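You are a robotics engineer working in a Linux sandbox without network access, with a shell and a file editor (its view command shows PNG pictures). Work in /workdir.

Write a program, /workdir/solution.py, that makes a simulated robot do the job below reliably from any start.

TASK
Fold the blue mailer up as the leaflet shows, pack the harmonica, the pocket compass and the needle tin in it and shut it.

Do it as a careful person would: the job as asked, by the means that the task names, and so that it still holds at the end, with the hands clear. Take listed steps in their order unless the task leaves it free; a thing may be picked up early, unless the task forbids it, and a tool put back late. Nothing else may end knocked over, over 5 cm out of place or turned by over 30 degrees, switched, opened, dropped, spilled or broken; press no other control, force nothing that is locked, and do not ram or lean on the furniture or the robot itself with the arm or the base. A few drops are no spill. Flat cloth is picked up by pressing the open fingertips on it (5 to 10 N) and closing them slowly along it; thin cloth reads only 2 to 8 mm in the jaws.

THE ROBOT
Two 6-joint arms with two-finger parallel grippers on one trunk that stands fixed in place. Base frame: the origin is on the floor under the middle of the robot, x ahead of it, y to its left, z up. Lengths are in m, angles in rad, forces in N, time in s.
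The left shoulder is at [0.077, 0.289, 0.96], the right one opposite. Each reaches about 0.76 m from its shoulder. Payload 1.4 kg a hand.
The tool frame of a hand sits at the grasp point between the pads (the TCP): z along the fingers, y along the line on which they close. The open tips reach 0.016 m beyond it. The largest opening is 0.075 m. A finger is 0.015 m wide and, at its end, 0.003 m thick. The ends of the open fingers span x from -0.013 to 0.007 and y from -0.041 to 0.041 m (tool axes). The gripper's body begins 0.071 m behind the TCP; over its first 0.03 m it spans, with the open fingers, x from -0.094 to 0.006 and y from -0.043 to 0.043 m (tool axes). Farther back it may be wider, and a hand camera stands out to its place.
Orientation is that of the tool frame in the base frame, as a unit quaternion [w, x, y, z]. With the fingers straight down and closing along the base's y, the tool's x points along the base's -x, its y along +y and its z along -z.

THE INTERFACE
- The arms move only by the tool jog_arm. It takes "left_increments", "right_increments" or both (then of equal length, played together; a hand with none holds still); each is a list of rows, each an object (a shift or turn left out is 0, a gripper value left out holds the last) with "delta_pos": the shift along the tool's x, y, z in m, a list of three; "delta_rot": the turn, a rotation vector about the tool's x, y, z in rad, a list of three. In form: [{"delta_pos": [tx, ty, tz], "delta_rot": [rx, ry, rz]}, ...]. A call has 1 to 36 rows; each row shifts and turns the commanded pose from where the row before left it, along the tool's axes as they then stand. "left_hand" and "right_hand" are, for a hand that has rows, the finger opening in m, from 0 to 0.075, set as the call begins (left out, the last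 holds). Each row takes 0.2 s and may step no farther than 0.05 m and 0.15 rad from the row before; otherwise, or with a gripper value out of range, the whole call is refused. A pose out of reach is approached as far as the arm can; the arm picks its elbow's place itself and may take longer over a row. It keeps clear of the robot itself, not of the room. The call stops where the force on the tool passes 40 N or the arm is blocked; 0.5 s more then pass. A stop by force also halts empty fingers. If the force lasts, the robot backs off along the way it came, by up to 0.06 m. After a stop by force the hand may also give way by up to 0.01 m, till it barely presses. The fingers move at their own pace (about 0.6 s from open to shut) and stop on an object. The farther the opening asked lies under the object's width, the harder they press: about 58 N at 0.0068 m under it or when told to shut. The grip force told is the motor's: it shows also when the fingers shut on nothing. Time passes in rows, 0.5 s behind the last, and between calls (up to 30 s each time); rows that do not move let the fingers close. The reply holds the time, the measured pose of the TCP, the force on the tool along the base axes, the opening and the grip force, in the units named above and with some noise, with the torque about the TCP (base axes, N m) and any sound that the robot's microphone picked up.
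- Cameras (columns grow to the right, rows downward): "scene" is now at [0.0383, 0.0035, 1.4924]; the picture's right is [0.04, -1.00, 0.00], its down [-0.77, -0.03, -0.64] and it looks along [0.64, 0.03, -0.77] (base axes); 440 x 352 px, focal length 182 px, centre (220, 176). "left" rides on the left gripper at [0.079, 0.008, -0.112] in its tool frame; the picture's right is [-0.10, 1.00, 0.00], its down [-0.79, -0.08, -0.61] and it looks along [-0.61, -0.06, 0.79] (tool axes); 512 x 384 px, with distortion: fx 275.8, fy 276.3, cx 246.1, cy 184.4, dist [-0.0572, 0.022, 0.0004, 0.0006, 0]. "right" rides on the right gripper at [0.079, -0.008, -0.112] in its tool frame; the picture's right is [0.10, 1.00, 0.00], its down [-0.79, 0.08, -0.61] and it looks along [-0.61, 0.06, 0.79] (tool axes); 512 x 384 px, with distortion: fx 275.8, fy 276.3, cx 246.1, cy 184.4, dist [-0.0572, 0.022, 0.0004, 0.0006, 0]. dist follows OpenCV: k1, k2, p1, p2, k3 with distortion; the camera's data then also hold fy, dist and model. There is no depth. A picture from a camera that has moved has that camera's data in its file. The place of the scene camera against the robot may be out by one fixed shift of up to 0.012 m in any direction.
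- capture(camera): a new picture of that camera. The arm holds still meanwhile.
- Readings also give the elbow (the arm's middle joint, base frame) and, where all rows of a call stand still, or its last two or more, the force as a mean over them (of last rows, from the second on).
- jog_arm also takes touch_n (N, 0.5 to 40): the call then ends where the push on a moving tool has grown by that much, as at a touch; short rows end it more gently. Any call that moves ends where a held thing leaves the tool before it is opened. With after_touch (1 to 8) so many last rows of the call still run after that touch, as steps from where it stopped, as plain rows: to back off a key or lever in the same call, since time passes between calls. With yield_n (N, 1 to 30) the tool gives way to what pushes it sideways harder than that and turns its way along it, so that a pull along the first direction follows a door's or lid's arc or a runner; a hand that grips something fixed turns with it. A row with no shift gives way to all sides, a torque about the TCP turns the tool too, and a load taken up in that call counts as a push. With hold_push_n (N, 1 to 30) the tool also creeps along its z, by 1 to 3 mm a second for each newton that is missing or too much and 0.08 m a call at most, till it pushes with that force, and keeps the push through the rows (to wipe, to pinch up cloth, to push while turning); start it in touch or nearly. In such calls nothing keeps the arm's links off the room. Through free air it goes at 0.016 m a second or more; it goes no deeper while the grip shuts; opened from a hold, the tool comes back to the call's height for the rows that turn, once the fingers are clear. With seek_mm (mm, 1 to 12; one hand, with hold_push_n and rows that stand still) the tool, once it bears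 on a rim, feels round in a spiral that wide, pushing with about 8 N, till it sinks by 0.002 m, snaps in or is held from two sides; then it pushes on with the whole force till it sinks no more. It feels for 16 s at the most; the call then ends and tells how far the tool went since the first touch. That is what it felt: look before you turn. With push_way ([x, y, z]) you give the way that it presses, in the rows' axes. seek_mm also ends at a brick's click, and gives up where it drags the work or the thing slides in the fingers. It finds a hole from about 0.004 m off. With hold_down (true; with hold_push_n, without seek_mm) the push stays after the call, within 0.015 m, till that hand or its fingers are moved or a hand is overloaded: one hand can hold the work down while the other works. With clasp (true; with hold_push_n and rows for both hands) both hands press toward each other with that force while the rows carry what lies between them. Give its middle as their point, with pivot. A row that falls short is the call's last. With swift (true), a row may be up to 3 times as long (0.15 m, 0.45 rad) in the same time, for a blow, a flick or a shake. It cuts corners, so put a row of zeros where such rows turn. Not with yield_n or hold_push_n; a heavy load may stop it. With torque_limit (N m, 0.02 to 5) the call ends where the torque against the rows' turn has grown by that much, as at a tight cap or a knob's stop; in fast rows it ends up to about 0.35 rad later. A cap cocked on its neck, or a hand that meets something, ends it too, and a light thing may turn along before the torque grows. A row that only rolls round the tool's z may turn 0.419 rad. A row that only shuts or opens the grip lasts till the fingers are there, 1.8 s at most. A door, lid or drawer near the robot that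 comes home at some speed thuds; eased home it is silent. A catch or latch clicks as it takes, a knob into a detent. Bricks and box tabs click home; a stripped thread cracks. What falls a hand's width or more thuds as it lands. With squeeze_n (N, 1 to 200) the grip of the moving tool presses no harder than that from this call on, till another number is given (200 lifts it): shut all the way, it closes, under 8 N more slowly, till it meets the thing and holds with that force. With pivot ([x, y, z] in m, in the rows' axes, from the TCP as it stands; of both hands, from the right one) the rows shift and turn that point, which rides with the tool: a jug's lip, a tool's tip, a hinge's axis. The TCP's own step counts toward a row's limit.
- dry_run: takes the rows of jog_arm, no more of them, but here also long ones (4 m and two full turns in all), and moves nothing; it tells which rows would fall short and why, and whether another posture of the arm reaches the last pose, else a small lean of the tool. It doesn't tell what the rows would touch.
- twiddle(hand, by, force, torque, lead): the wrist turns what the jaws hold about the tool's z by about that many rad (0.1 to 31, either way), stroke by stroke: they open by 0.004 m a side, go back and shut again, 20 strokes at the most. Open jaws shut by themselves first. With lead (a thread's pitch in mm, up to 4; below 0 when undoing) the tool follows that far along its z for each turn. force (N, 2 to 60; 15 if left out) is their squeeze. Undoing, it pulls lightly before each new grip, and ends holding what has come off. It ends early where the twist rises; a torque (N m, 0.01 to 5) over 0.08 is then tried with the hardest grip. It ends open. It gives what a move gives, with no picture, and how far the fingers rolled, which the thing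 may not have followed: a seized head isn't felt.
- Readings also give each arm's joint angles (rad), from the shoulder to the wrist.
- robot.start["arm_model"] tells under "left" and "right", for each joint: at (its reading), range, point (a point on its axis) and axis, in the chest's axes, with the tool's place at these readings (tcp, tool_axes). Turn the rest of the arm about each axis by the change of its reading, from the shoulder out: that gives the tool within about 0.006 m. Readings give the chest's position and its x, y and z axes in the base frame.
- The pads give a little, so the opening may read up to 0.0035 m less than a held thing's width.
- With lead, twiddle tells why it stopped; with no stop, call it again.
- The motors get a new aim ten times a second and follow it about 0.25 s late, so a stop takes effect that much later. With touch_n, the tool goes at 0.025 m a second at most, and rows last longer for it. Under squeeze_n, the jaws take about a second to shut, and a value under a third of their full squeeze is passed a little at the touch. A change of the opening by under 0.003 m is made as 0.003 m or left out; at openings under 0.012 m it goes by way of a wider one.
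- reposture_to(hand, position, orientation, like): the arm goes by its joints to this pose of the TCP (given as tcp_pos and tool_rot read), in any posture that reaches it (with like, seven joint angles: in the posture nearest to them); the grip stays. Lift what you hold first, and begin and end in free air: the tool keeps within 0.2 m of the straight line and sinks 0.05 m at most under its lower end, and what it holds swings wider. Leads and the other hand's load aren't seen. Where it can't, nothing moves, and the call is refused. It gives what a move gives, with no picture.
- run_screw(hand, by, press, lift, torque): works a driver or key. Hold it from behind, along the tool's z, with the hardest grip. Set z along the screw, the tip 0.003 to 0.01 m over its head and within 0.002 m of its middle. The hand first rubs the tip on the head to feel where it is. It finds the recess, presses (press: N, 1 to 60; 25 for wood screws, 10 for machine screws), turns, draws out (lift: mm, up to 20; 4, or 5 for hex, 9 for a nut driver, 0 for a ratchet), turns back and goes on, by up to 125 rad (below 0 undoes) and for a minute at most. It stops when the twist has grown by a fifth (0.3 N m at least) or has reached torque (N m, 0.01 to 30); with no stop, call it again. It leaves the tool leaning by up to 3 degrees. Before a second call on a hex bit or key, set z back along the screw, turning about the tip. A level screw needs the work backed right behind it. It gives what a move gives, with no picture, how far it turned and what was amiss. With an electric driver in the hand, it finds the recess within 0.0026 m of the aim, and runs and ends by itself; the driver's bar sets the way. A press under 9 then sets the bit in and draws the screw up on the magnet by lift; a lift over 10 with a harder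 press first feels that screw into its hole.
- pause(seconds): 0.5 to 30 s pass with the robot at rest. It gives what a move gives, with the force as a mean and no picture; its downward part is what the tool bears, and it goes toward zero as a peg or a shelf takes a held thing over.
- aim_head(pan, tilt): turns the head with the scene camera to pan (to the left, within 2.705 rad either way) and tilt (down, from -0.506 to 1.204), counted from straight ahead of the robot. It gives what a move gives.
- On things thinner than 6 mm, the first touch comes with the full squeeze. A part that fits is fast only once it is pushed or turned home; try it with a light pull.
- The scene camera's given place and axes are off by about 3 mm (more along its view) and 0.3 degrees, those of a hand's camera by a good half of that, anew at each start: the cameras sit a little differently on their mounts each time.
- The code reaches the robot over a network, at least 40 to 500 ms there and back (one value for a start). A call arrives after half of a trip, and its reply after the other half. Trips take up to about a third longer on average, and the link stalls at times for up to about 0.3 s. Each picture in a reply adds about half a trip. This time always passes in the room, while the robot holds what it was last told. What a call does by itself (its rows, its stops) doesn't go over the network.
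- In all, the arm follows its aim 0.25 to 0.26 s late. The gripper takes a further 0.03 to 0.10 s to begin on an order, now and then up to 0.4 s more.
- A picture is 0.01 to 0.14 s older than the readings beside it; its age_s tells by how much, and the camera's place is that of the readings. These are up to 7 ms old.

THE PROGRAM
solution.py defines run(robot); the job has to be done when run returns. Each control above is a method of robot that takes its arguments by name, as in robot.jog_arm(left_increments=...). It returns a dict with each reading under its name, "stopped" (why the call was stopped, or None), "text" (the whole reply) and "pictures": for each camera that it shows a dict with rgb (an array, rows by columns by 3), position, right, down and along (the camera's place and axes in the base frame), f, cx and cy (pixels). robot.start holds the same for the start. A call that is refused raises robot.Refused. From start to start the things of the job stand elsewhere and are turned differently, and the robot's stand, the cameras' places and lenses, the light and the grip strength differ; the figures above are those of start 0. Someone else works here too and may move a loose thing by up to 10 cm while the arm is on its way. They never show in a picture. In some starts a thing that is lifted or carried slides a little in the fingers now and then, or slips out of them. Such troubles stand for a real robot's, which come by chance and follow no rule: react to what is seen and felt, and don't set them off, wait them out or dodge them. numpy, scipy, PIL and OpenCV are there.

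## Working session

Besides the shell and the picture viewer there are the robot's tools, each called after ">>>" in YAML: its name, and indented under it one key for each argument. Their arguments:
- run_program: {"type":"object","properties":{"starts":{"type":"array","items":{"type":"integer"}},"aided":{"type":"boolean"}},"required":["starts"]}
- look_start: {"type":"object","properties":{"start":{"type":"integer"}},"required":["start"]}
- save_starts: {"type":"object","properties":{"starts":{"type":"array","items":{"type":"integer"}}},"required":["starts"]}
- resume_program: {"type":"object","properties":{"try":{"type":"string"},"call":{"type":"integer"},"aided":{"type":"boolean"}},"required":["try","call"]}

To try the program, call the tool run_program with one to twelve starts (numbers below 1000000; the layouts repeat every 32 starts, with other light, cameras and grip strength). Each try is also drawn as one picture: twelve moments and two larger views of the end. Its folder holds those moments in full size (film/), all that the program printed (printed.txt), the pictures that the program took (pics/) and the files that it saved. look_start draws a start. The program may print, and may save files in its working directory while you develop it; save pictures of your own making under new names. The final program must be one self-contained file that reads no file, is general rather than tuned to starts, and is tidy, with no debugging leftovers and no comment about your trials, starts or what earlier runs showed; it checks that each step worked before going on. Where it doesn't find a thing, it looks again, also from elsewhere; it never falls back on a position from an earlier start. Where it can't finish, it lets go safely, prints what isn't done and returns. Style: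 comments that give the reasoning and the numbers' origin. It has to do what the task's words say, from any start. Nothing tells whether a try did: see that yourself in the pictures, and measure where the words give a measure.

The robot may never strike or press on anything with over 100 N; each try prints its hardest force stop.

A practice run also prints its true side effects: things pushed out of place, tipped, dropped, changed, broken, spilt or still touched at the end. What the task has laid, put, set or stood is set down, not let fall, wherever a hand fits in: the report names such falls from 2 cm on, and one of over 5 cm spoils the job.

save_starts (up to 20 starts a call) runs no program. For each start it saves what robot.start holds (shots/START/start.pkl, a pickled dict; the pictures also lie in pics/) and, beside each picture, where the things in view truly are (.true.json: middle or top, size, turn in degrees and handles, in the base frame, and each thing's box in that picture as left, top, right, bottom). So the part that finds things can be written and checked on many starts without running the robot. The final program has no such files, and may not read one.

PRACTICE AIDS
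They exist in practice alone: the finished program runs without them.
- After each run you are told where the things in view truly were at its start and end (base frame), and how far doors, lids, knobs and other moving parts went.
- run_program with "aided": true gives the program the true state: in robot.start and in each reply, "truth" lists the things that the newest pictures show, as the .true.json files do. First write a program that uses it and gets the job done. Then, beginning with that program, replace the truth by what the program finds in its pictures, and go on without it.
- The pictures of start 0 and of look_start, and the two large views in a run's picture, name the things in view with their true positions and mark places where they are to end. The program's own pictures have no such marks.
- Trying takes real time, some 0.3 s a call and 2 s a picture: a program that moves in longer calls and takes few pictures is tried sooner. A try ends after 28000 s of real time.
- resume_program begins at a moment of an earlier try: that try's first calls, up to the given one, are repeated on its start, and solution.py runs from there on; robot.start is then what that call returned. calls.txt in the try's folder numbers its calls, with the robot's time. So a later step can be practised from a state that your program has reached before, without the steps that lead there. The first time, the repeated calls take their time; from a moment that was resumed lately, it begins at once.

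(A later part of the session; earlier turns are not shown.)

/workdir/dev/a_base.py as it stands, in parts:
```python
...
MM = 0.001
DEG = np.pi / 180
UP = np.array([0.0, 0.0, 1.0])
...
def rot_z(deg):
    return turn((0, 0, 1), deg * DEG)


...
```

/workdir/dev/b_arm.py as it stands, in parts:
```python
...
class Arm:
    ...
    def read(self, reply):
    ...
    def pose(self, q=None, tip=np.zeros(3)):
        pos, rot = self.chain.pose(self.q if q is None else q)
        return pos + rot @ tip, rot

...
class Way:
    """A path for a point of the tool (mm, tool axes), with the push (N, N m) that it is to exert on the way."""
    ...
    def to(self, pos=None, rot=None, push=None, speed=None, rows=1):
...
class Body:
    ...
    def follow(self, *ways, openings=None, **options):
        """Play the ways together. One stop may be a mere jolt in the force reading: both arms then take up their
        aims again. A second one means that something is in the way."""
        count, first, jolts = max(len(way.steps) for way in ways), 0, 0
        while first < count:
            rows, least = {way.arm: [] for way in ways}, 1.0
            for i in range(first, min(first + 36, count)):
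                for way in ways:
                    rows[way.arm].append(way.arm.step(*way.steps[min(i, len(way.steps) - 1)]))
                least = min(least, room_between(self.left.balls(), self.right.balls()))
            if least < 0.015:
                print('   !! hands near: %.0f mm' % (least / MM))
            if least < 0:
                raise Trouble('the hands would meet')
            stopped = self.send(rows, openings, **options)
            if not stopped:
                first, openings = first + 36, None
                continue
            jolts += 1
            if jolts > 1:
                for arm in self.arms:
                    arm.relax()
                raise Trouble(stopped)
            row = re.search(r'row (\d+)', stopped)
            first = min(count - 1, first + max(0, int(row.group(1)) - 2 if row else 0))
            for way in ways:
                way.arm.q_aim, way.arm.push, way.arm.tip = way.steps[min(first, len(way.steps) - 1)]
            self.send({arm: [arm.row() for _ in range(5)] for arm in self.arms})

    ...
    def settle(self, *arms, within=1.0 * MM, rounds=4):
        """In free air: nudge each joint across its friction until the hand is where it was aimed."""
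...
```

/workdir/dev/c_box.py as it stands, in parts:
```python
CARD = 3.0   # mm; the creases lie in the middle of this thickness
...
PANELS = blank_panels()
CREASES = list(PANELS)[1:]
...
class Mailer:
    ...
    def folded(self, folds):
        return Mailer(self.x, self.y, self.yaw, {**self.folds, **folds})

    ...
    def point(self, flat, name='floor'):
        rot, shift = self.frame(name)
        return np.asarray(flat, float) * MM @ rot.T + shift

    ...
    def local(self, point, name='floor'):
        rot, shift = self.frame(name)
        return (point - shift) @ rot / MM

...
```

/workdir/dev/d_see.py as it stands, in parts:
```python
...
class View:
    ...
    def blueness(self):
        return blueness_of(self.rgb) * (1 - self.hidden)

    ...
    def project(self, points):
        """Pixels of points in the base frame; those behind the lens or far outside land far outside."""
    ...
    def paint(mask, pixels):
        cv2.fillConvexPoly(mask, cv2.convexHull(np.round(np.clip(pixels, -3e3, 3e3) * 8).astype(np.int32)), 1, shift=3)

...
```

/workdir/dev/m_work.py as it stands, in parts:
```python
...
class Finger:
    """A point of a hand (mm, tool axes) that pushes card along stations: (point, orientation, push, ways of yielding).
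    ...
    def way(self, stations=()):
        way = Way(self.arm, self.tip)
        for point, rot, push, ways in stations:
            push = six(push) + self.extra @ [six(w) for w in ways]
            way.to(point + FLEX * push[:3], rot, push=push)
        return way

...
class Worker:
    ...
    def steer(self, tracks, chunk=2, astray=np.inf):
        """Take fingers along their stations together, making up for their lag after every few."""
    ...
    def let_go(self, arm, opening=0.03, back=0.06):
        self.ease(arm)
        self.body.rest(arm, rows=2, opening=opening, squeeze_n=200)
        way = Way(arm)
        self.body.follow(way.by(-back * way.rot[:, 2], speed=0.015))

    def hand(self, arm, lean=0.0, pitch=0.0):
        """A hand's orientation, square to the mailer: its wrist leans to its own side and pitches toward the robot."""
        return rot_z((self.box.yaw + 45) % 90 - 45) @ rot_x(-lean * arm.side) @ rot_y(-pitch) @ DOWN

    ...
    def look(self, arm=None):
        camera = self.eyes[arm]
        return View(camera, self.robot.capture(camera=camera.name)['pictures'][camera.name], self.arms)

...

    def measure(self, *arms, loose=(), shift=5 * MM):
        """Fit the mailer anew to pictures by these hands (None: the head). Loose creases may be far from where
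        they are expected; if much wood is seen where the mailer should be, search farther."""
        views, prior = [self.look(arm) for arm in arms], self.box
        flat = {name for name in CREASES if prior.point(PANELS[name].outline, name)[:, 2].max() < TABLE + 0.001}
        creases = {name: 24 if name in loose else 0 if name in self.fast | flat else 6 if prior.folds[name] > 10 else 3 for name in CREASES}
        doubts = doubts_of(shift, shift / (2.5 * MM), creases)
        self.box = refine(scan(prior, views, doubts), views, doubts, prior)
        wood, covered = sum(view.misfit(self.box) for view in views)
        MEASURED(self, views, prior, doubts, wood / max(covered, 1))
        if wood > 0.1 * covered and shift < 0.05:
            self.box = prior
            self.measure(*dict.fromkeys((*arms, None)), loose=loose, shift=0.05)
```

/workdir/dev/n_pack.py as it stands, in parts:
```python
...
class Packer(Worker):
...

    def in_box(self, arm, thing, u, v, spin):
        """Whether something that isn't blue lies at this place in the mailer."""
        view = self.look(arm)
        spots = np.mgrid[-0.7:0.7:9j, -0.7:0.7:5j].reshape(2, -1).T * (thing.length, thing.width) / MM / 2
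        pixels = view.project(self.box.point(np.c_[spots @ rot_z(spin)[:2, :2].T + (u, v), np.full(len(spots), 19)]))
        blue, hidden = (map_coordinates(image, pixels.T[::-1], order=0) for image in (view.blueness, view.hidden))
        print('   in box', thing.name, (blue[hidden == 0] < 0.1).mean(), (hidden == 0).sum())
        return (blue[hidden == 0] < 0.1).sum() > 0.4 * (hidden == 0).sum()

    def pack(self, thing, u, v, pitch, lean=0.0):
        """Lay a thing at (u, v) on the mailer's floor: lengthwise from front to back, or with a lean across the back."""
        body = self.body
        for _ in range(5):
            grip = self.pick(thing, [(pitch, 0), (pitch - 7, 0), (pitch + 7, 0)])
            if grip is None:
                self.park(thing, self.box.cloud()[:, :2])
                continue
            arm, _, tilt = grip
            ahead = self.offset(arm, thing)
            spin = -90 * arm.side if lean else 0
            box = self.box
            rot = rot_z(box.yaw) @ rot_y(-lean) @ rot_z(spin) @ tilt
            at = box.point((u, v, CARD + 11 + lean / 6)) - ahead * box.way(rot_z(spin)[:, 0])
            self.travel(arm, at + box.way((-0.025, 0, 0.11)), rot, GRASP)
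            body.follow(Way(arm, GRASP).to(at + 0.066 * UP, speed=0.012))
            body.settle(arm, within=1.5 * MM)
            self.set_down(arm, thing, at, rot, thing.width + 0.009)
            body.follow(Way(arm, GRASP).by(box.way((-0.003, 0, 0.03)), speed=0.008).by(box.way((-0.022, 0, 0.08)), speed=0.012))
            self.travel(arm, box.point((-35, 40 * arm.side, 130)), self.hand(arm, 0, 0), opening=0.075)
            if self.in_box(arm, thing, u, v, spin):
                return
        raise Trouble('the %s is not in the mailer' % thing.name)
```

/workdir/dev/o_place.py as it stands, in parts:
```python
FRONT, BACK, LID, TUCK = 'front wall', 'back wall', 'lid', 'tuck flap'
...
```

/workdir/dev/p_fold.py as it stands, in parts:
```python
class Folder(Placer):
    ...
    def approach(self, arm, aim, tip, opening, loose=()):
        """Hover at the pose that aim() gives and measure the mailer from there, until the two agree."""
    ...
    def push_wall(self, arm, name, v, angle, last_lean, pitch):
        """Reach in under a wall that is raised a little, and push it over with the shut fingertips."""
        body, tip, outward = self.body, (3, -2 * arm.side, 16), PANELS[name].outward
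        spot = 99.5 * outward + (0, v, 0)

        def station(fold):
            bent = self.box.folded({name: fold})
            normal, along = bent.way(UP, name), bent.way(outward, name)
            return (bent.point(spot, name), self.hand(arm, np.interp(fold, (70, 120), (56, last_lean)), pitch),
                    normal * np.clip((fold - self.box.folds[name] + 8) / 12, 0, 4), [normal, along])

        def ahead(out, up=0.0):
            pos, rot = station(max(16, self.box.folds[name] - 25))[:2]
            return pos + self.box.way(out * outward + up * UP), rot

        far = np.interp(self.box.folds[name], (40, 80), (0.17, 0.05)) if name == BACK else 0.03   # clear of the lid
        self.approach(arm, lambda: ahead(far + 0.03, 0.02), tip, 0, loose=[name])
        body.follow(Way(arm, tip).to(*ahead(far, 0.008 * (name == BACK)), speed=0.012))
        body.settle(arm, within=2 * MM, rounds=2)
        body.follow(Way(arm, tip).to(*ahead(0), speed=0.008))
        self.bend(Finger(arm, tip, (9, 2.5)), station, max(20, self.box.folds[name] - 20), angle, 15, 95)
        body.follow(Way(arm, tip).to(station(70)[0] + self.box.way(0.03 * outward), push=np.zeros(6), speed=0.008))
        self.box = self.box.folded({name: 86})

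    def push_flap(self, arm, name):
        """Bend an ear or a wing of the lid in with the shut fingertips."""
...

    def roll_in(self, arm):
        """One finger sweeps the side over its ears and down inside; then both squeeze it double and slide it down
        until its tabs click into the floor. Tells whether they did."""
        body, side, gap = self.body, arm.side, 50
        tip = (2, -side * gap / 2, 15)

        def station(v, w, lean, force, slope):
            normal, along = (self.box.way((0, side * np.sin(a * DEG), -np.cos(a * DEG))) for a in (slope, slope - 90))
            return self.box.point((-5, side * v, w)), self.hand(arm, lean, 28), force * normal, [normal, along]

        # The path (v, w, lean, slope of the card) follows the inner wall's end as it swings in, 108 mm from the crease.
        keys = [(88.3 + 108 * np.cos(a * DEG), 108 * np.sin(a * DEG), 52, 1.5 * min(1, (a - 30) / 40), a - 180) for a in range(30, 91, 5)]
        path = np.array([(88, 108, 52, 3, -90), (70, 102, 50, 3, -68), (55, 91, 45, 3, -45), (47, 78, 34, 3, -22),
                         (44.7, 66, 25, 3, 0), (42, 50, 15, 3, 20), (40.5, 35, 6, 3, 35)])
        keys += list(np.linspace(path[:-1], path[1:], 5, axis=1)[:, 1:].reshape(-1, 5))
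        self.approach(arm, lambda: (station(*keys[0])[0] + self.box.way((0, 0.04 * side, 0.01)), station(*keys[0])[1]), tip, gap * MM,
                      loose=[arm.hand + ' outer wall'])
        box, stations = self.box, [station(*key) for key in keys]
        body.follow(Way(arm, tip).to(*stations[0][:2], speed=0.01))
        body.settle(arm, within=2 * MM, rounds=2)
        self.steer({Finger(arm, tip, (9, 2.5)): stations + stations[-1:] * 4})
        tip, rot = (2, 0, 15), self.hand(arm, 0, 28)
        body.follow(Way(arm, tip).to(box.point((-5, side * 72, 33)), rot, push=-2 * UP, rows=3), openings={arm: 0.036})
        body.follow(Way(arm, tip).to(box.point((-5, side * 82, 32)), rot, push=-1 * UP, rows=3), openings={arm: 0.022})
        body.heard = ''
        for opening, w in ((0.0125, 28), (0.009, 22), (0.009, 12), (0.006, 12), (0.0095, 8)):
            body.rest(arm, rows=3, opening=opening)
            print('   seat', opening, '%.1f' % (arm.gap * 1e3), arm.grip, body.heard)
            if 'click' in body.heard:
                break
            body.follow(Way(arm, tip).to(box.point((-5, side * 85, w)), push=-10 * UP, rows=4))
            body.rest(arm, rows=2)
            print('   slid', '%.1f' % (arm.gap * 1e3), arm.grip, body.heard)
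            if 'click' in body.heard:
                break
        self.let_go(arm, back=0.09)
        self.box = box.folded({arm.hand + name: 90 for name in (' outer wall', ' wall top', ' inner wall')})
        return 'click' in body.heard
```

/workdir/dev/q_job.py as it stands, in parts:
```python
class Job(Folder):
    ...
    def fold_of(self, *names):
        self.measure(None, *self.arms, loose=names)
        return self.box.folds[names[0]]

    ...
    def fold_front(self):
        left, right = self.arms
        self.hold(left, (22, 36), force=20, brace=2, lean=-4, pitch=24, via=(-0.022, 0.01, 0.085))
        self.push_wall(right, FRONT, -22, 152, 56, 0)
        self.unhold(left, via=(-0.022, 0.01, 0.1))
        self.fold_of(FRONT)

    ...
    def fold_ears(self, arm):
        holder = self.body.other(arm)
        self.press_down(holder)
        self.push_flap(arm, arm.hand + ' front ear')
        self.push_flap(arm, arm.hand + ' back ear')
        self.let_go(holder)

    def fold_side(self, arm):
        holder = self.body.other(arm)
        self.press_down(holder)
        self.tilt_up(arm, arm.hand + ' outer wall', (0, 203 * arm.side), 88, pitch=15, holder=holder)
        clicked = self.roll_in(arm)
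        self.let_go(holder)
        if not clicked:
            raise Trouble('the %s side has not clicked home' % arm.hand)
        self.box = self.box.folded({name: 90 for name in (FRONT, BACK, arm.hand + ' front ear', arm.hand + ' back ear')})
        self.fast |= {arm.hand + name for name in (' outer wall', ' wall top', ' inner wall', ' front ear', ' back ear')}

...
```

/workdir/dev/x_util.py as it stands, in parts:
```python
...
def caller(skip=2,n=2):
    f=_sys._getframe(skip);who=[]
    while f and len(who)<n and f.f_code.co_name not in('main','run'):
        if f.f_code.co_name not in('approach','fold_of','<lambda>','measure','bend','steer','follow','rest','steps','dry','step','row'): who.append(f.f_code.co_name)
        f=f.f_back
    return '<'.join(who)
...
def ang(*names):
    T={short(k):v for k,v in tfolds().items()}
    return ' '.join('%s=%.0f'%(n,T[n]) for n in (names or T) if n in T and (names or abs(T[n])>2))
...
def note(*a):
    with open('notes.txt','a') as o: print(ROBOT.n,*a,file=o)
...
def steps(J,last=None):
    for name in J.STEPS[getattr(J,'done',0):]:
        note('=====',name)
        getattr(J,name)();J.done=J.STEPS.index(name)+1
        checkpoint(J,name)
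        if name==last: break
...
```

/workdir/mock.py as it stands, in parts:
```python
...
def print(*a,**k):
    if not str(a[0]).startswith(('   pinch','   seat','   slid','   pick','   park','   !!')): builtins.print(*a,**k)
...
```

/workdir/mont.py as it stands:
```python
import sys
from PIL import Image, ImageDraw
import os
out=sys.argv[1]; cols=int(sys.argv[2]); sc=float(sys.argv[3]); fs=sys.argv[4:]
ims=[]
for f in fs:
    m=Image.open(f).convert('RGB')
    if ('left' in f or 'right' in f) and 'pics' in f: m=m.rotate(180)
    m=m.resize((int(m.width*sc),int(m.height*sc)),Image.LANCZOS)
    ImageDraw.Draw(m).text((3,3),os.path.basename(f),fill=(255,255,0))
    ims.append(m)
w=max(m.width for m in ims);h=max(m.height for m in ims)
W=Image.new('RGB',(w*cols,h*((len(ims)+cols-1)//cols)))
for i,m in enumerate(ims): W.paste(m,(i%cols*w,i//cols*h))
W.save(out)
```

```bash
cd /workdir; grep -E "^72[2-9] " runs/067_start24/log.txt | cut -c1-130; grep -E "^75[3-7] " runs/067_start22/log.txt | cut -c1-130; grep -E "^31[1-4] " runs/067_start5/log.txt | cut -c1-130; grep -E "^(69[6-9]|70[0-9]|71[0-9]) " runs/067_start5/notes.txt | cut -c1-100; ls runs/067_start13/pics | tail -12; python3 mont.py v/a.png 3 1 $(ls runs/067_start13/pics/*right*png | tail -6 | head -3)
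```

```text
722 992.6 l L[ 1  0 -1] 40.0 R[ 0 -1 -2] 8.6 tilt_up:1637<fold_side:1846<left_side:1868
723 993.5 l L[0 1 0] 40.0 R[ 0  1 -2] 8.6 rest:381<settle:385<tilt_up:1638
724 994.7 l L[ 0  0 -1] 40.0 R[ 0  0 -1] 8.6 rest:381<settle:402<tilt_up:1638
725 995.8 l L[-2  0  3] 39.8 R[ 1  0 -1] 8.6 rest:381<settle:402<tilt_up:1638
726 997.4 l L[1 0 0] 40.0 R[ 0  1 -1] 8.6 tilt_up:1639<fold_side:1846<left_side:1868
727 999.2 lr L[2 0 0] 40.0 R[ 0  0 -1] 8.6 tilt_up:1639<fold_side:1846<left_side:1868
728 1000.3 l L[ 0  1 -2] 40.0 R[ 1 -1 -1] 8.6 tilt_up:1639<fold_side:1846<left_side:1868
729 1002.2 r L[ 0  1 -1] 40.0 R[-2 -1  2] 8.6 roll_box:1593<tilt_up:1641<fold_side:1846
753 985.4 l L[-1  0  0] 40.3 R[-1 -1  0] 8.8 rest:381<settle:402<tilt_up:1638
754 986.4 l L[ 3 -1  5] 39.9 R[-1  0  0] 8.8 rest:381<settle:402<tilt_up:1638
755 988.2 l L[-1 -1  0] 40.3 R[0 0 0] 8.8 tilt_up:1639<fold_side:1846<left_side:1868
756 989.9 lr L[ 2  0 -2] 40.3 R[-1  0  0] 8.8 tilt_up:1639<fold_side:1846<left_side:1868
757 991.0 l L[ 1  2 -2] 40.3 R[-2  0 -1] 8.8 tilt_up:1639<fold_side:1846<left_side:1868
311 350.0 l L[-1  2  2] 26.2 R[-2 -4 22] 0.0 rest:381<settle:402<close_on:1543
312 351.2 l L[-1  1  0] 8.2 R[-1 -4 23] 0.0 rest:381<close_on:1544<scoop:1679
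313 352.0 l L[0 0 0] 2.2 R[ 0 -3  4] 0.0 rest:381<close_on:1545<scoop:1679
314 353.6 lr L[-1  2  2] 2.2 R[-1 -1 22] 0.0 rest:381<close_on:1545<scoop:1679
699    >> 839.0 stopped in row 3 (right hand): the held thing left the tool; the commanded pose is n
701    seat 0.0125 13.0 0.3 
703    slid 13.0 1.0 
704    >> 845.6 stopped in row 3 (right hand): the held thing left the tool; the commanded pose is n
706    seat 0.009 9.4 6.1 
708    slid 9.4 5.8 
709    seat 0.009 9.4 5.7 
711    slid 9.4 5.7 
712    seat 0.006 8.6 32.1 
714    slid 8.6 32.6 
715    seat 0.0095 9.6 2.6 
717    slid 9.6 2.6 
848_left.json
848_left.png
852_left.json
852_left.png
856_left.json
856_left.png
861_right.json
861_right.png
865_right.json
865_right.png
869_right.json
869_right.png
```

View /workdir/v/a.png

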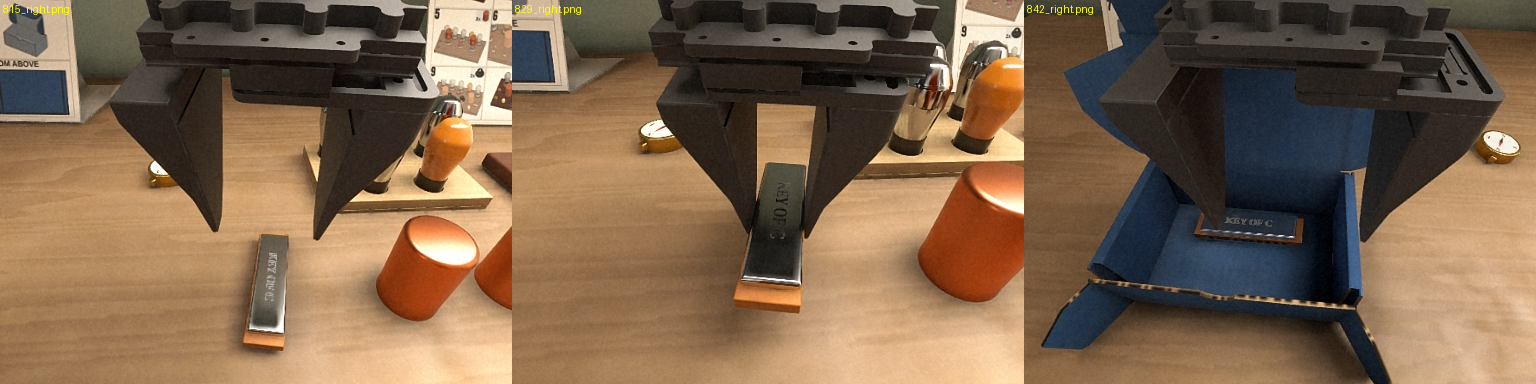

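```bash
cd /workdir; python3 - <<'E'
p='dev/p_fold.py';s=open(p).read()
a=s.index("    def roll_in(self")
s=s[:a]+'''    def roll_in(self, arm):
        """One finger sweeps the side over its ears and down inside, both squeeze it double, and the palm between
        them presses on its top until the tabs are in the floor."""
        body, side, gap, pitch = self.body, arm.side, 50, 48
        tip = (4, -side * gap / 2, 15)

        def station(v, w, lean, force, slope):
            normal, along = (self.box.way((0, side * np.sin(a * DEG), -np.cos(a * DEG))) for a in (slope, slope - 90))
            return self.box.point((26, side * v, w)), self.hand(arm, lean, pitch), force * normal, [normal, along]

        # The path (v, w, lean, force, slope of the card) follows the inner wall's end as it swings in.
        keys = [(88.3 + 108 * np.cos(a * DEG), 108 * np.sin(a * DEG), 52, 1.5 * min(1, (a - 30) / 40), a - 180) for a in range(30, 91, 5)]
        path = np.array([(88, 108, 52, 3, -90), (70, 102, 50, 3, -68), (55, 91, 45, 3, -45), (47, 78, 34, 3, -22),
                         (44.7, 66, 25, 3, 0), (42, 50, 15, 3, 20), (42, 33, 6, 3, 35)])
        keys += list(np.linspace(path[:-1], path[1:], 5, axis=1)[:, 1:].reshape(-1, 5))
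        self.approach(arm, lambda: (station(*keys[0])[0] + self.box.way((0, 0.04 * side, 0.01)), station(*keys[0])[1]), tip, gap * MM,
                      loose=[arm.hand + ' outer wall'])
        box, stations = self.box, [station(*key) for key in keys]
        body.follow(Way(arm, tip).to(*stations[0][:2], speed=0.01))
        body.settle(arm, within=2 * MM, rounds=2)
        self.steer({Finger(arm, tip, (9, 2.5)): stations + stations[-1:] * 4})
        tip, palm, rot = (4, 0, 15), (6, 0, -71), self.hand(arm, 0, pitch)
        body.follow(Way(arm, tip).to(box.point((26, side * 72, 28)), rot, push=-2 * UP, rows=3), openings={arm: 0.036})
        body.follow(Way(arm, tip).to(box.point((26, side * 82, 22)), push=-1 * UP, rows=3), openings={arm: 0.022})
        body.rest(arm, rows=3, opening=0)
        body.rest(arm, rows=3, opening=0.0115)
        body.follow(Way(arm, palm).to(box.point((-39, side * 85, 66)), push=-8 * UP, speed=0.004).to(push=-20 * UP, rows=3))
        body.rest(arm, rows=3)
        body.rest(arm, rows=3, opening=0.008)
        body.rest(arm, rows=12, opening=0.0115)
        self.let_go(arm, back=0.09)
        self.box = box.folded({arm.hand + name: 90 for name in (' outer wall', ' wall top', ' inner wall')})
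'''
s=s.replace("""        self.box = self.box.folded({name: 86})
""","""        # Near the end of the bend, the ears meet the flat side walls and are bent back a little.
        self.box = self.box.folded({name: 86, **{ear: -14 for ear in CREASES if PANELS[ear].parent == name and ear.endswith('ear')}})
""")
open(p,'w').write(s)

p='dev/m_work.py';s=open(p).read()
s=s.replace("def measure(self, *arms, loose=(), shift=5 * MM):","def measure(self, *arms, loose=(), doubt=24, shift=5 * MM):")
s=s.replace("{name: 24 if name in loose","{name: doubt if name in loose").replace("loose=loose, shift=0.05)","loose=loose, doubt=doubt, shift=0.05)")
open(p,'w').write(s)

p='dev/b_arm.py';s=open(p).read()
s=s.replace("            jolts += 1\n","            jolts += 0.3 if 'held thing' in stopped else 1   # card that shifts between the jaws is told as lost\n")
open(p,'w').write(s)

p='dev/n_pack.py';s=open(p).read()
a=s.index("    def in_box(self");b=s.index("    def pack(self")
s=s[:a]+'''    def in_box(self, arm, thing, u, v, spin):
        """Whether something lies at this place in the mailer. The harmonica's lid mirrors the blue card, so a
        tenth of the outline in another colour counts."""
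        view = self.look(arm)
        corners = np.mgrid[-1:2:2, -1:2:2, 0:2].reshape(3, -1).T * (thing.length / MM / 2, thing.width / MM / 2, 17)
        mask = np.zeros_like(view.hidden)
        view.paint(mask, view.project(self.box.point(corners @ rot_z(spin).T + (u, v, CARD))))
        other = view.blueness[mask > view.hidden] < 0.03
        print('   in box', thing.name, other.mean(), len(other))
        return other.sum() > 0.1 * len(other)

'''+s[b:]
open(p,'w').write(s)

p='dev/q_job.py';s=open(p).read()
s=s.replace("self.push_wall(right, FRONT, -22, 152, 56, 0)","self.push_wall(right, FRONT, -22, 142, 56, 0)")
s=s.replace("        self.measure(None, *self.arms, loose=names)\n","        self.measure(None, *self.arms, loose=names, doubt=45)\n")
s=s.replace("""        self.push_flap(arm, arm.hand + ' front ear')
        self.push_flap(arm, arm.hand + ' back ear')
""","""        for name in (arm.hand + ' front ear', arm.hand + ' back ear'):
            self.push_flap(arm, name)
            self.fold_of(name)
""")
s=s.replace("""        clicked = self.roll_in(arm)
        self.let_go(holder)
        if not clicked:
""","""        self.roll_in(arm)
        self.let_go(holder)
        if self.fold_of(arm.hand + ' outer wall') < 78:
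""")
open(p,'w').write(s)
E
cat > dev/e1.py <<'E'
_rest=Body.rest
def rest(s,*a,**k):
    _rest(s,*a,**k)
    if 'roll_in' in caller(2,1) and ROBOT.truth:
        h=a[0].hand[0];JJ.look(a[0]);note('  r',k,ang('fw','bw',*(h+x for x in('fe','be','ow','wt','iw'))),'grip',a[0].grip,'gap %.1f'%(a[0].gap*1e3),JJ.box.local(a[0].pose(tip=a[0].tip)[0]))
Body.rest=rest
def main(J):
    global JJ;JJ=J
    steps(J)
E
./mk.sh e1; time python3 mock.py runs/062_start{2,22,13}/state_take_stock.txt
```

```text
#### runs/062_start2/state_take_stock.txt
   edge 0.240 C 0.420 0.020 span [-475.  575.]
     ! lag r -156 hold<start_tuck
     ! hands told 14 shut<<module>
#### runs/062_start22/state_take_stock.txt
   edge 0.330 C 0.430 -0.027 span [-515.  520.]
     ! hands told 14 shut<<module>
#### runs/062_start13/state_take_stock.txt
   edge 0.290 C 0.420 0.050 span [-425.  610.]
     ! room l 7 pick<park
     ! room l 11 park<pack
     ! hands told 14 shut<<module>
real	0m24.466s
user	0m24.539s
sys	0m0.060s
```

```bash
cd /workdir && ls && ls dev && wc -l dev/*.py && cat mk.sh
```

```text
__pycache__
cal1.py
cal2.py
cal3.py
cal4.py
dev
flat1.py
flat2.py
fm.sh
geo.py
it1.py
it2.py
it3.py
kin.py
kp.py
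last.sh
lib.py
look58.py
mk.sh
mock.py
mont.py
off.py
old
p1.py
p2.py
p3.py
p4.py
p5.py
pics
plan.py
reach.py
rect.py
room.py
runs
shots
solution.py
start0
t1.py
t2.py
tab.py
top.py
v
a_base.py
b_arm.py
c_box.py
d_see.py
e1.py
e2.py
f_room.py
log.py
m_work.py
n_pack.py
o_place.py
p_fold.py
q_job.py
x_util.py
   133 dev/a_base.py
   271 dev/b_arm.py
   116 dev/c_box.py
   330 dev/d_see.py
     9 dev/e1.py
    10 dev/e2.py
   140 dev/f_room.py
    73 dev/log.py
   195 dev/m_work.py
   197 dev/n_pack.py
   110 dev/o_place.py
   286 dev/p_fold.py
   170 dev/q_job.py
    82 dev/x_util.py
  2122 total
#!/bin/bash
# usage: mk.sh experiment [state file]
cd /workdir; (cat dev/[a-w]_*.py dev/x_util.py dev/$1.py; echo "RESUME = '$(cat ${2:-/dev/null})'"; cat dev/log.py) > solution.py; python3 -m py_compile solution.py; [ -n "$2" ] && echo "resume $(dirname $2) call $(cut -d' ' -f1 $2)"
```

```bash
cd /workdir && cat dev/a_base.py dev/b_arm.py
```

```text
import copy
import functools
import re

import numpy as np
import cv2
from scipy.ndimage import map_coordinates
from scipy.spatial import cKDTree
from scipy.spatial.transform import Rotation

MM = 0.001
DEG = np.pi / 180
UP = np.array([0.0, 0.0, 1.0])
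DOWN = np.diag([-1.0, 1.0, -1.0])   # fingers down, the hand's camera toward the robot
TABLE = 0.74


class Trouble(Exception):
    """A step has failed in a way that the program can't mend."""


def turn(axis, angle):
    """Rotation matrix about a unit axis (Rodrigues)."""
    x, y, z = axis
    k = np.array([[0, -z, y], [z, 0, -x], [-y, x, 0]])
    return np.eye(3) + np.sin(angle) * k + (1 - np.cos(angle)) * k @ k


def rot_x(deg):
    return turn((1, 0, 0), deg * DEG)


def rot_y(deg):
    return turn((0, 1, 0), deg * DEG)


def rot_z(deg):
    return turn((0, 0, 1), deg * DEG)


def rot_of(vec):
    angle = np.linalg.norm(vec)
    return turn(vec / angle, angle) if angle > 1e-12 else np.eye(3)


def vec_of(rot):
    if np.trace(rot) > 2.9999:
        return np.array([rot[2, 1] - rot[1, 2], rot[0, 2] - rot[2, 0], rot[1, 0] - rot[0, 1]]) / 2
    return cv2.Rodrigues(np.ascontiguousarray(rot))[0].ravel()


def rot_of_quat(q):
    return Rotation.from_quat([q[1], q[2], q[3], q[0]]).as_matrix()


def unit(v):
    v = np.asarray(v, float)
    return v / np.linalg.norm(v, axis=-1, keepdims=True)


def six(v):
    return np.r_[v, np.zeros(6 - len(v))]


def wrap(deg):
    return (deg + 180) % 360 - 180


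def cross(a, b):
    return a[..., [1, 2, 0]] * b[..., [2, 0, 1]] - a[..., [2, 0, 1]] * b[..., [1, 2, 0]]


class Chain:
    """Kinematics of one arm from robot.start['arm_model']."""
    MOVING = [0, 1, 3, 4, 5, 6]   # the third of the seven listed joints has no range

    def __init__(self, start, hand):
        model = start['arm_model'][hand]
        chest = np.array(start['chest position'])
        self.at = np.array(model['at'])[self.MOVING]
        self.low, self.high = np.array(model['range'])[self.MOVING].T
        self.point = np.array(model['point'])[self.MOVING] + chest
        self.axis = unit(np.array(model['axis'])[self.MOVING])
        self.tcp = np.array(model['tcp']) + chest
        self.rot = Rotation.from_matrix(np.array(model['tool_axes']).T).as_matrix()

    def corrected(self, error):
        """The same arm with its joints' zeros off by error[:6], its foot shifted by error[6:9] and tilted by the rest."""
        twin, tilt, foot = copy.copy(self), rot_of(error[9:]), self.point[0]
        twin.at = self.at - error[:6]
        twin.point, twin.tcp = ((p - foot) @ tilt.T + foot + error[6:9] for p in (self.point, self.tcp))
        twin.axis, twin.rot = self.axis @ tilt.T, tilt @ self.rot
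        return twin

    def links(self, q):
        rot, shift, points, axes = np.eye(3), np.zeros(3), [], []
        for point, axis, angle in zip(self.point, self.axis, q - self.at):
            points.append(rot @ point + shift)
            axes.append(rot @ axis)
            step = turn(axis, angle)
            shift = shift + rot @ (point - step @ point)
            rot = rot @ step
        return rot @ self.tcp + shift, rot @ self.rot, np.array(points), np.array(axes)

    def pose(self, q):
        return self.links(q)[:2]

    def jacobian(self, q, tip=np.zeros(3)):
        """How a point of the tool shifts, and the tool turns, with each joint."""
        pos, rot, points, axes = self.links(q)
        return np.vstack([cross(axes, pos + rot @ tip - points).T, axes.T])

    def solve(self, pos, rot, q, margin=0.0, rounds=30):
        """Joint angles for a pose, from q on, and the miss in m (a turn counts 0.2 m a rad)."""
        for _ in range(rounds):
            p, r, points, axes = self.links(q)
            miss = np.r_[pos - p, 0.2 * vec_of(rot @ r.T)]
            if np.linalg.norm(miss) < 5e-5:
                break
            jac = np.vstack([cross(axes, p - points).T, 0.2 * axes.T])
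            step = np.linalg.solve(jac.T @ jac + 5e-5 * np.eye(6), jac.T @ miss)
            step *= min(1.0, 0.5 / np.abs(step).max())
            q = np.clip(q + step, self.low + margin, self.high - margin)
        return q, np.linalg.norm(miss)

    def posture(self, pos, rot, margin=0.0):
        """As solve, but from scratch: elbow up, the arm turned toward where the wrist has to be."""
        wrist = pos + rot @ np.array([-0.044, 0.0, -0.166]) - self.point[0]
        q = np.array([np.arctan2(wrist[1], wrist[0]) * self.axis[0, 2], 0.6, 1.7, 0.7, np.pi / 2, 0.0])
        _, r, _, axes = self.links(q)
        spin = vec_of(rot @ r.T)
        q[5] = np.clip(spin @ axes[5], self.low[5], self.high[5])
        return self.solve(pos, rot, q, margin)


@functools.lru_cache(64)
def hand_balls(opening, side):
    """The hand as balls (x, y, z, radius in m, tool axes): fingers, slide, motors, camera on its rod."""
    balls = []
    for y in (-1, 1):
        for x, z, r in ((1, 11, 3), (-2, 2, 5), (-12, -6, 4), (-2, -12, 7), (-24, -17, 6), (-4, -28, 9), (-20, -32, 9),
                        (-38, -33, 8), (-5, -48, 11), (-28, -50, 11), (-50, -50, 11), (-70, -54, 11), (-85, -58, 10)):
            balls.append((x, y * (opening / MM / 2 + r * 0.9), z, r))
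        balls.append((-4, y * (opening / MM / 2 + 19), -59, 9))
        balls += [(x, 32 * y, -76, 15) for x in (-16, -44, -72)]
    balls += [(-12, 0, -76, 16), (-76, 0, -76, 16)] + [(-44, 0, z, 32) for z in (-95, -125, -155, -185)]
    balls += [(x, 6 * side, -122, 8) for x in (0, 20, 40, 60)] + [(89, 9 * side, -125, 23)]
    return np.array(balls) * MM


def room_between(a, b):
    return (np.linalg.norm(a[:, None, :3] - b[None, :, :3], axis=2) - a[:, None, 3] - b[None, :, 3]).min()


class Arm:
    """One arm: what it reads, what it was told, and how both differ from where it truly is."""
    STIFFNESS = np.array([80.0, 80.0, 80.0, 10.0, 10.0, 10.0])      # N m / rad
    FRICTION = np.array([0.25, 1.25, 0.7, 0.6, 0.6, 0.55]) * DEG
    load = np.zeros((0, 4))   # what the hand carries, as balls
    PLAY = np.array([0.13, 0.05, 0.0, 0.02, 0.05, 0.08]) * DEG

    def __init__(self, start, hand):
        self.hand = hand
        self.side = 1 if hand == 'left' else -1
        self.nominal = Chain(start, hand)
        self.correct(np.zeros(12))
        self.q_told = np.array(start[hand + '_joint angles'])[Chain.MOVING]
        self.read(start)
        self.band = np.array([-self.FRICTION, self.FRICTION])
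        self.opening = self.gap
        self.anchor()
        self.relax()

    def correct(self, error):
        self.error, self.chain = error, self.nominal.corrected(error)

    def angles(self, pos, rot, near):
        """The links' angles from a pose as read: each trails its motor by the gear's play."""
        q = self.nominal.solve(pos, rot, near, rounds=4)[0]
        return q - self.PLAY * np.tanh((self.q_told - q) / (0.1 * DEG))

    def read(self, reply):
        q = np.array(reply[self.hand + '_joint angles'])[Chain.MOVING]
        self.read_pos = np.array(reply[self.hand + '_tcp_pos'])
        self.read_rot = rot_of_quat(reply[self.hand + '_tool_rot'])
        self.q = self.angles(self.read_pos, self.read_rot, q)
        self.gap = reply[self.hand + '_finger_gap']
        self.force = np.array(reply[self.hand + '_ft_force'])
        self.grip = reply[self.hand + '_gripper_force']

    def anchor(self):
        """At the start and after a stop, the commanded pose is the measured one."""
        self.told = self.read_pos.copy(), self.read_rot.copy()
        self.q_told = self.q.copy()

    def relax(self):
        """Aim at where the arm is, and push no more."""
        self.q_aim = self.q.copy()
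        self.lead = np.zeros(6)
        self.push = np.zeros(6)
        self.tip = np.zeros(3)

    def pose(self, q=None, tip=np.zeros(3)):
        pos, rot = self.chain.pose(self.q if q is None else q)
        return pos + rot @ tip, rot

    def lag(self):
        """Shift and turn that would take the working point from where it is to where it is aimed."""
        (pos, rot), (aim_pos, aim_rot) = self.pose(tip=self.tip), self.pose(self.q_aim, self.tip)
        return np.r_[aim_pos - pos, vec_of(aim_rot @ rot.T)]

    def lacking(self, *ways):
        """The further push along these ways (unit shifts or turns) that would make up the lag along them."""
        ways = np.array([np.r_[way, np.zeros(6 - len(way))] for way in ways])
        jac = ways @ self.chain.jacobian(self.q, self.tip)
        return np.linalg.solve(jac / self.STIFFNESS @ jac.T, ways @ self.lag())

    def balls(self, q=None, opening=None):
        """The hand, wrist and forearm as balls in the base frame."""
        pos, rot, points, _ = self.chain.links(self.q_aim if q is None else q)
        hand = np.vstack([hand_balls(self.opening if opening is None else opening, self.side), self.load])
        hand[:, :3] = hand[:, :3] @ rot.T + pos
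        links = [np.r_[points[4], 0.036], np.r_[points[3], 0.042]]
        links += [np.r_[points[3] + s * (points[2] - points[3]), 0.045] for s in (0.25, 0.5)]
        return np.vstack([hand, links])

    def posture(self, pos, rot, tip=np.zeros(3), near=None):
        """Joint readings that put a point of the tool at a true pose."""
        tcp = pos - rot @ tip
        q, miss = self.chain.posture(tcp, rot) if near is None else self.chain.solve(tcp, rot, near)
        if miss > 2 * MM:
            raise Trouble('the %s hand cannot reach %s (%.0f mm)' % (self.hand, np.round(pos, 3), miss / MM))
        return q

    def reaches(self, pos, rot, tip=(0, 0, 0)):
        """The posture for a pose in a list, or an empty list where it is out of reach or within 3 degrees of a limit."""
        q, miss = self.chain.posture(pos - rot @ np.array(tip) * MM, rot, margin=3 * DEG)
        return [q] if miss < MM else []

    def between(self, postures):
        """Postures from one to the next, a row apart (well under a row's 0.05 m and 0.15 rad)."""
        path = []
        for a, b in zip(postures, postures[1:]):
            speeds = np.array([self.chain.jacobian(a + s * (b - a)) @ (b - a) for s in (0, 0.5, 1)])
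            rows = max(np.linalg.norm(speeds[:, :3], axis=1).max() / 0.03, np.linalg.norm(speeds[:, 3:], axis=1).max() / 0.11)
            path += list(np.linspace(a, b, int(rows) + 2)[1:])
        return path

    def learn(self, before):
        """A joint that has just slid in free air rests at the edge of its friction: note how far that lags."""
        moved, lag = self.q - before, self.wanted() - self.q
        for j in np.nonzero(np.abs(moved) > 0.12 * DEG)[0]:
            self.band[int(moved[j] > 0), j] = lag[j]
        half = np.clip((self.band[1] - self.band[0]) / 2, 0.5 * self.FRICTION, 2 * self.FRICTION)
        self.band = self.band.mean(0) + np.array([-half, half])

    def wanted(self):
        torque = self.chain.jacobian(self.q_aim, self.tip).T @ self.push
        return np.clip(self.q_aim + self.lead + torque / self.STIFFNESS, self.chain.low + 0.01, self.chain.high - 0.01)

    def row(self):
        self.q_told = self.wanted()
        pos, rot = self.nominal.pose(self.q_told)
        old_pos, old_rot = self.told
        shift, spin = old_rot.T @ (pos - old_pos), vec_of(old_rot.T @ rot)
        part = min(1.0, 0.049 / max(np.linalg.norm(shift), 1e-9), 0.148 / max(np.linalg.norm(spin), 1e-9))
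        shift, spin = shift * part, spin * part
        self.told = old_pos + old_rot @ shift, old_rot @ rot_of(spin)
        return {'delta_pos': shift.tolist(), 'delta_rot': spin.tolist()}

    def step(self, q, push, tip):
        self.lead = np.clip(self.lead + 6 * (q - self.q_aim), *self.band)
        self.q_aim, self.push, self.tip = q, push, tip
        return self.row()


class Way:
    """A path for a point of the tool (mm, tool axes), with the push (N, N m) that it is to exert on the way."""

    def __init__(self, arm, tip=(0, 0, 0), speed=0.03):
        self.arm, self.speed = arm, speed
        self.tip = np.array(tip) * MM
        self.q, self.push = arm.q_aim, arm.push
        self.pos, self.rot = arm.pose(self.q, self.tip)
        self.steps = []

    def to(self, pos=None, rot=None, push=None, speed=None, rows=1):
        pos = self.pos if pos is None else np.asarray(pos, float)
        rot = self.rot if rot is None else rot
        push = self.push if push is None else np.r_[push, np.zeros(6 - len(push))]
        speed = speed or self.speed
        spin = vec_of(self.rot.T @ rot)
        n = int(np.ceil(max(rows, np.linalg.norm(pos - self.pos) / speed, np.linalg.norm(spin) / min(0.11, 10 * speed))))
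        for s in np.arange(1, n + 1) / n:
            self.q = self.arm.posture(self.pos + s * (pos - self.pos), self.rot @ rot_of(s * spin), self.tip, self.q)
            self.steps.append((self.q, self.push + s * (push - self.push), self.tip))
        self.pos, self.rot, self.push = pos, rot, push
        return self

    def stay(self, rows):
        self.steps += [(self.q, self.push, self.tip)] * rows
        return self

    def by(self, shift, **more):
        return self.to(self.pos + shift, **more)

    def swing(self, pos, rot):
        return self.through([self.arm.posture(pos, rot, self.tip)])

    def through(self, postures):
        """Through free air by the joints, which can't run into a joint's limit on the way."""
        self.push = np.zeros(6)
        self.steps += [(q, self.push, self.tip) for q in self.arm.between([self.q, *postures])]
        self.q = postures[-1]
        self.pos, self.rot = self.arm.pose(self.q, self.tip)
        return self


class Body:
    def __init__(self, robot):
        self.robot = robot
        self.left, self.right = self.arms = Arm(robot.start, 'left'), Arm(robot.start, 'right')
        self.heard = ''

    def other(self, arm):
        return self.right if arm is self.left else self.left

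    def send(self, rows, openings=None, **options):
        args = {arm.hand + '_increments': r for arm, r in rows.items()}
        for arm, opening in (openings or {}).items():
            args[arm.hand + '_hand'] = arm.opening = float(opening)
        reply = self.reply = self.robot.jog_arm(**args, **options)
        for arm in self.arms:
            arm.read(reply)
        self.heard += ' '.join(re.findall(r'heard: .*', reply['text']))
        for line in reply['text'].split('\n'):
            if not line.startswith(('t:', 'left_', 'right_', 'chest', 'head', 'left joints', 'right joints', 'stops so far')):
                print('   >>', reply['t'], line)
        for arm in rows:
            off = np.linalg.norm(arm.told[0] - arm.read_pos) / MM, np.linalg.norm(vec_of(arm.told[1].T @ arm.read_rot)) / DEG
            if off[0] > 150 or off[1] > 22:
                print('   .. %s ahead %.0f mm %.0f deg' % (arm.hand, *off), np.round((arm.q_told - arm.q) / DEG))
        if 'out of reach' in reply['text']:
            raise Trouble('a row fell short')
        if reply['stopped']:
            for arm in self.arms:
                arm.anchor()
        return reply['stopped']

    def follow(self, *ways, openings=None, **options):
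        """Play the ways together. One stop may be a mere jolt in the force reading: both arms then take up their
        aims again. A second one means that something is in the way."""
        count, first, jolts = max(len(way.steps) for way in ways), 0, 0
        while first < count:
            rows, least = {way.arm: [] for way in ways}, 1.0
            for i in range(first, min(first + 36, count)):
                for way in ways:
                    rows[way.arm].append(way.arm.step(*way.steps[min(i, len(way.steps) - 1)]))
                least = min(least, room_between(self.left.balls(), self.right.balls()))
            if least < 0.015:
                print('   !! hands near: %.0f mm' % (least / MM))
            if least < 0:
                raise Trouble('the hands would meet')
            stopped = self.send(rows, openings, **options)
            if not stopped:
                first, openings = first + 36, None
                continue
            jolts += 0.3 if 'held thing' in stopped else 1   # card that shifts between the jaws is told as lost
            if jolts > 1:
                for arm in self.arms:
                    arm.relax()
                raise Trouble(stopped)
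            row = re.search(r'row (\d+)', stopped)
            first = min(count - 1, first + max(0, int(row.group(1)) - 2 if row else 0))
            for way in ways:
                way.arm.q_aim, way.arm.push, way.arm.tip = way.steps[min(first, len(way.steps) - 1)]
            self.send({arm: [arm.row() for _ in range(5)] for arm in self.arms})

    def rest(self, *arms, rows=1, opening=None, **options):
        ways = [Way(arm, arm.tip / MM).stay(rows) for arm in arms]
        self.follow(*ways, openings=None if opening is None else dict.fromkeys(arms, opening), **options)

    def settle(self, *arms, within=1.0 * MM, rounds=4):
        """In free air: nudge each joint across its friction until the hand is where it was aimed."""
        self.rest(*arms)
        for _ in range(rounds):
            before = {}
            for arm in arms:
                lag = arm.lag()
                if np.linalg.norm(lag[:3]) < within and np.linalg.norm(lag[3:]) < 1.2 * DEG:
                    continue
                miss, behind = arm.q_aim - arm.q, arm.wanted() - arm.q
                lever = np.linalg.norm(arm.chain.jacobian(arm.q, arm.tip)[:3], axis=0) + 0.03
                for j in np.nonzero(np.abs(miss) * lever > 0.4 * within)[0]:
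                    way = int(miss[j] > 0)
                    if (behind[j] - arm.band[way, j]) * miss[j] > 0:
                        arm.band[way, j] = behind[j]
                    arm.lead[j] = arm.band[way, j]
                before[arm] = arm.q
            if not before:
                break
            self.rest(*before, rows=2)
            for arm, q in before.items():
                arm.learn(q)
```

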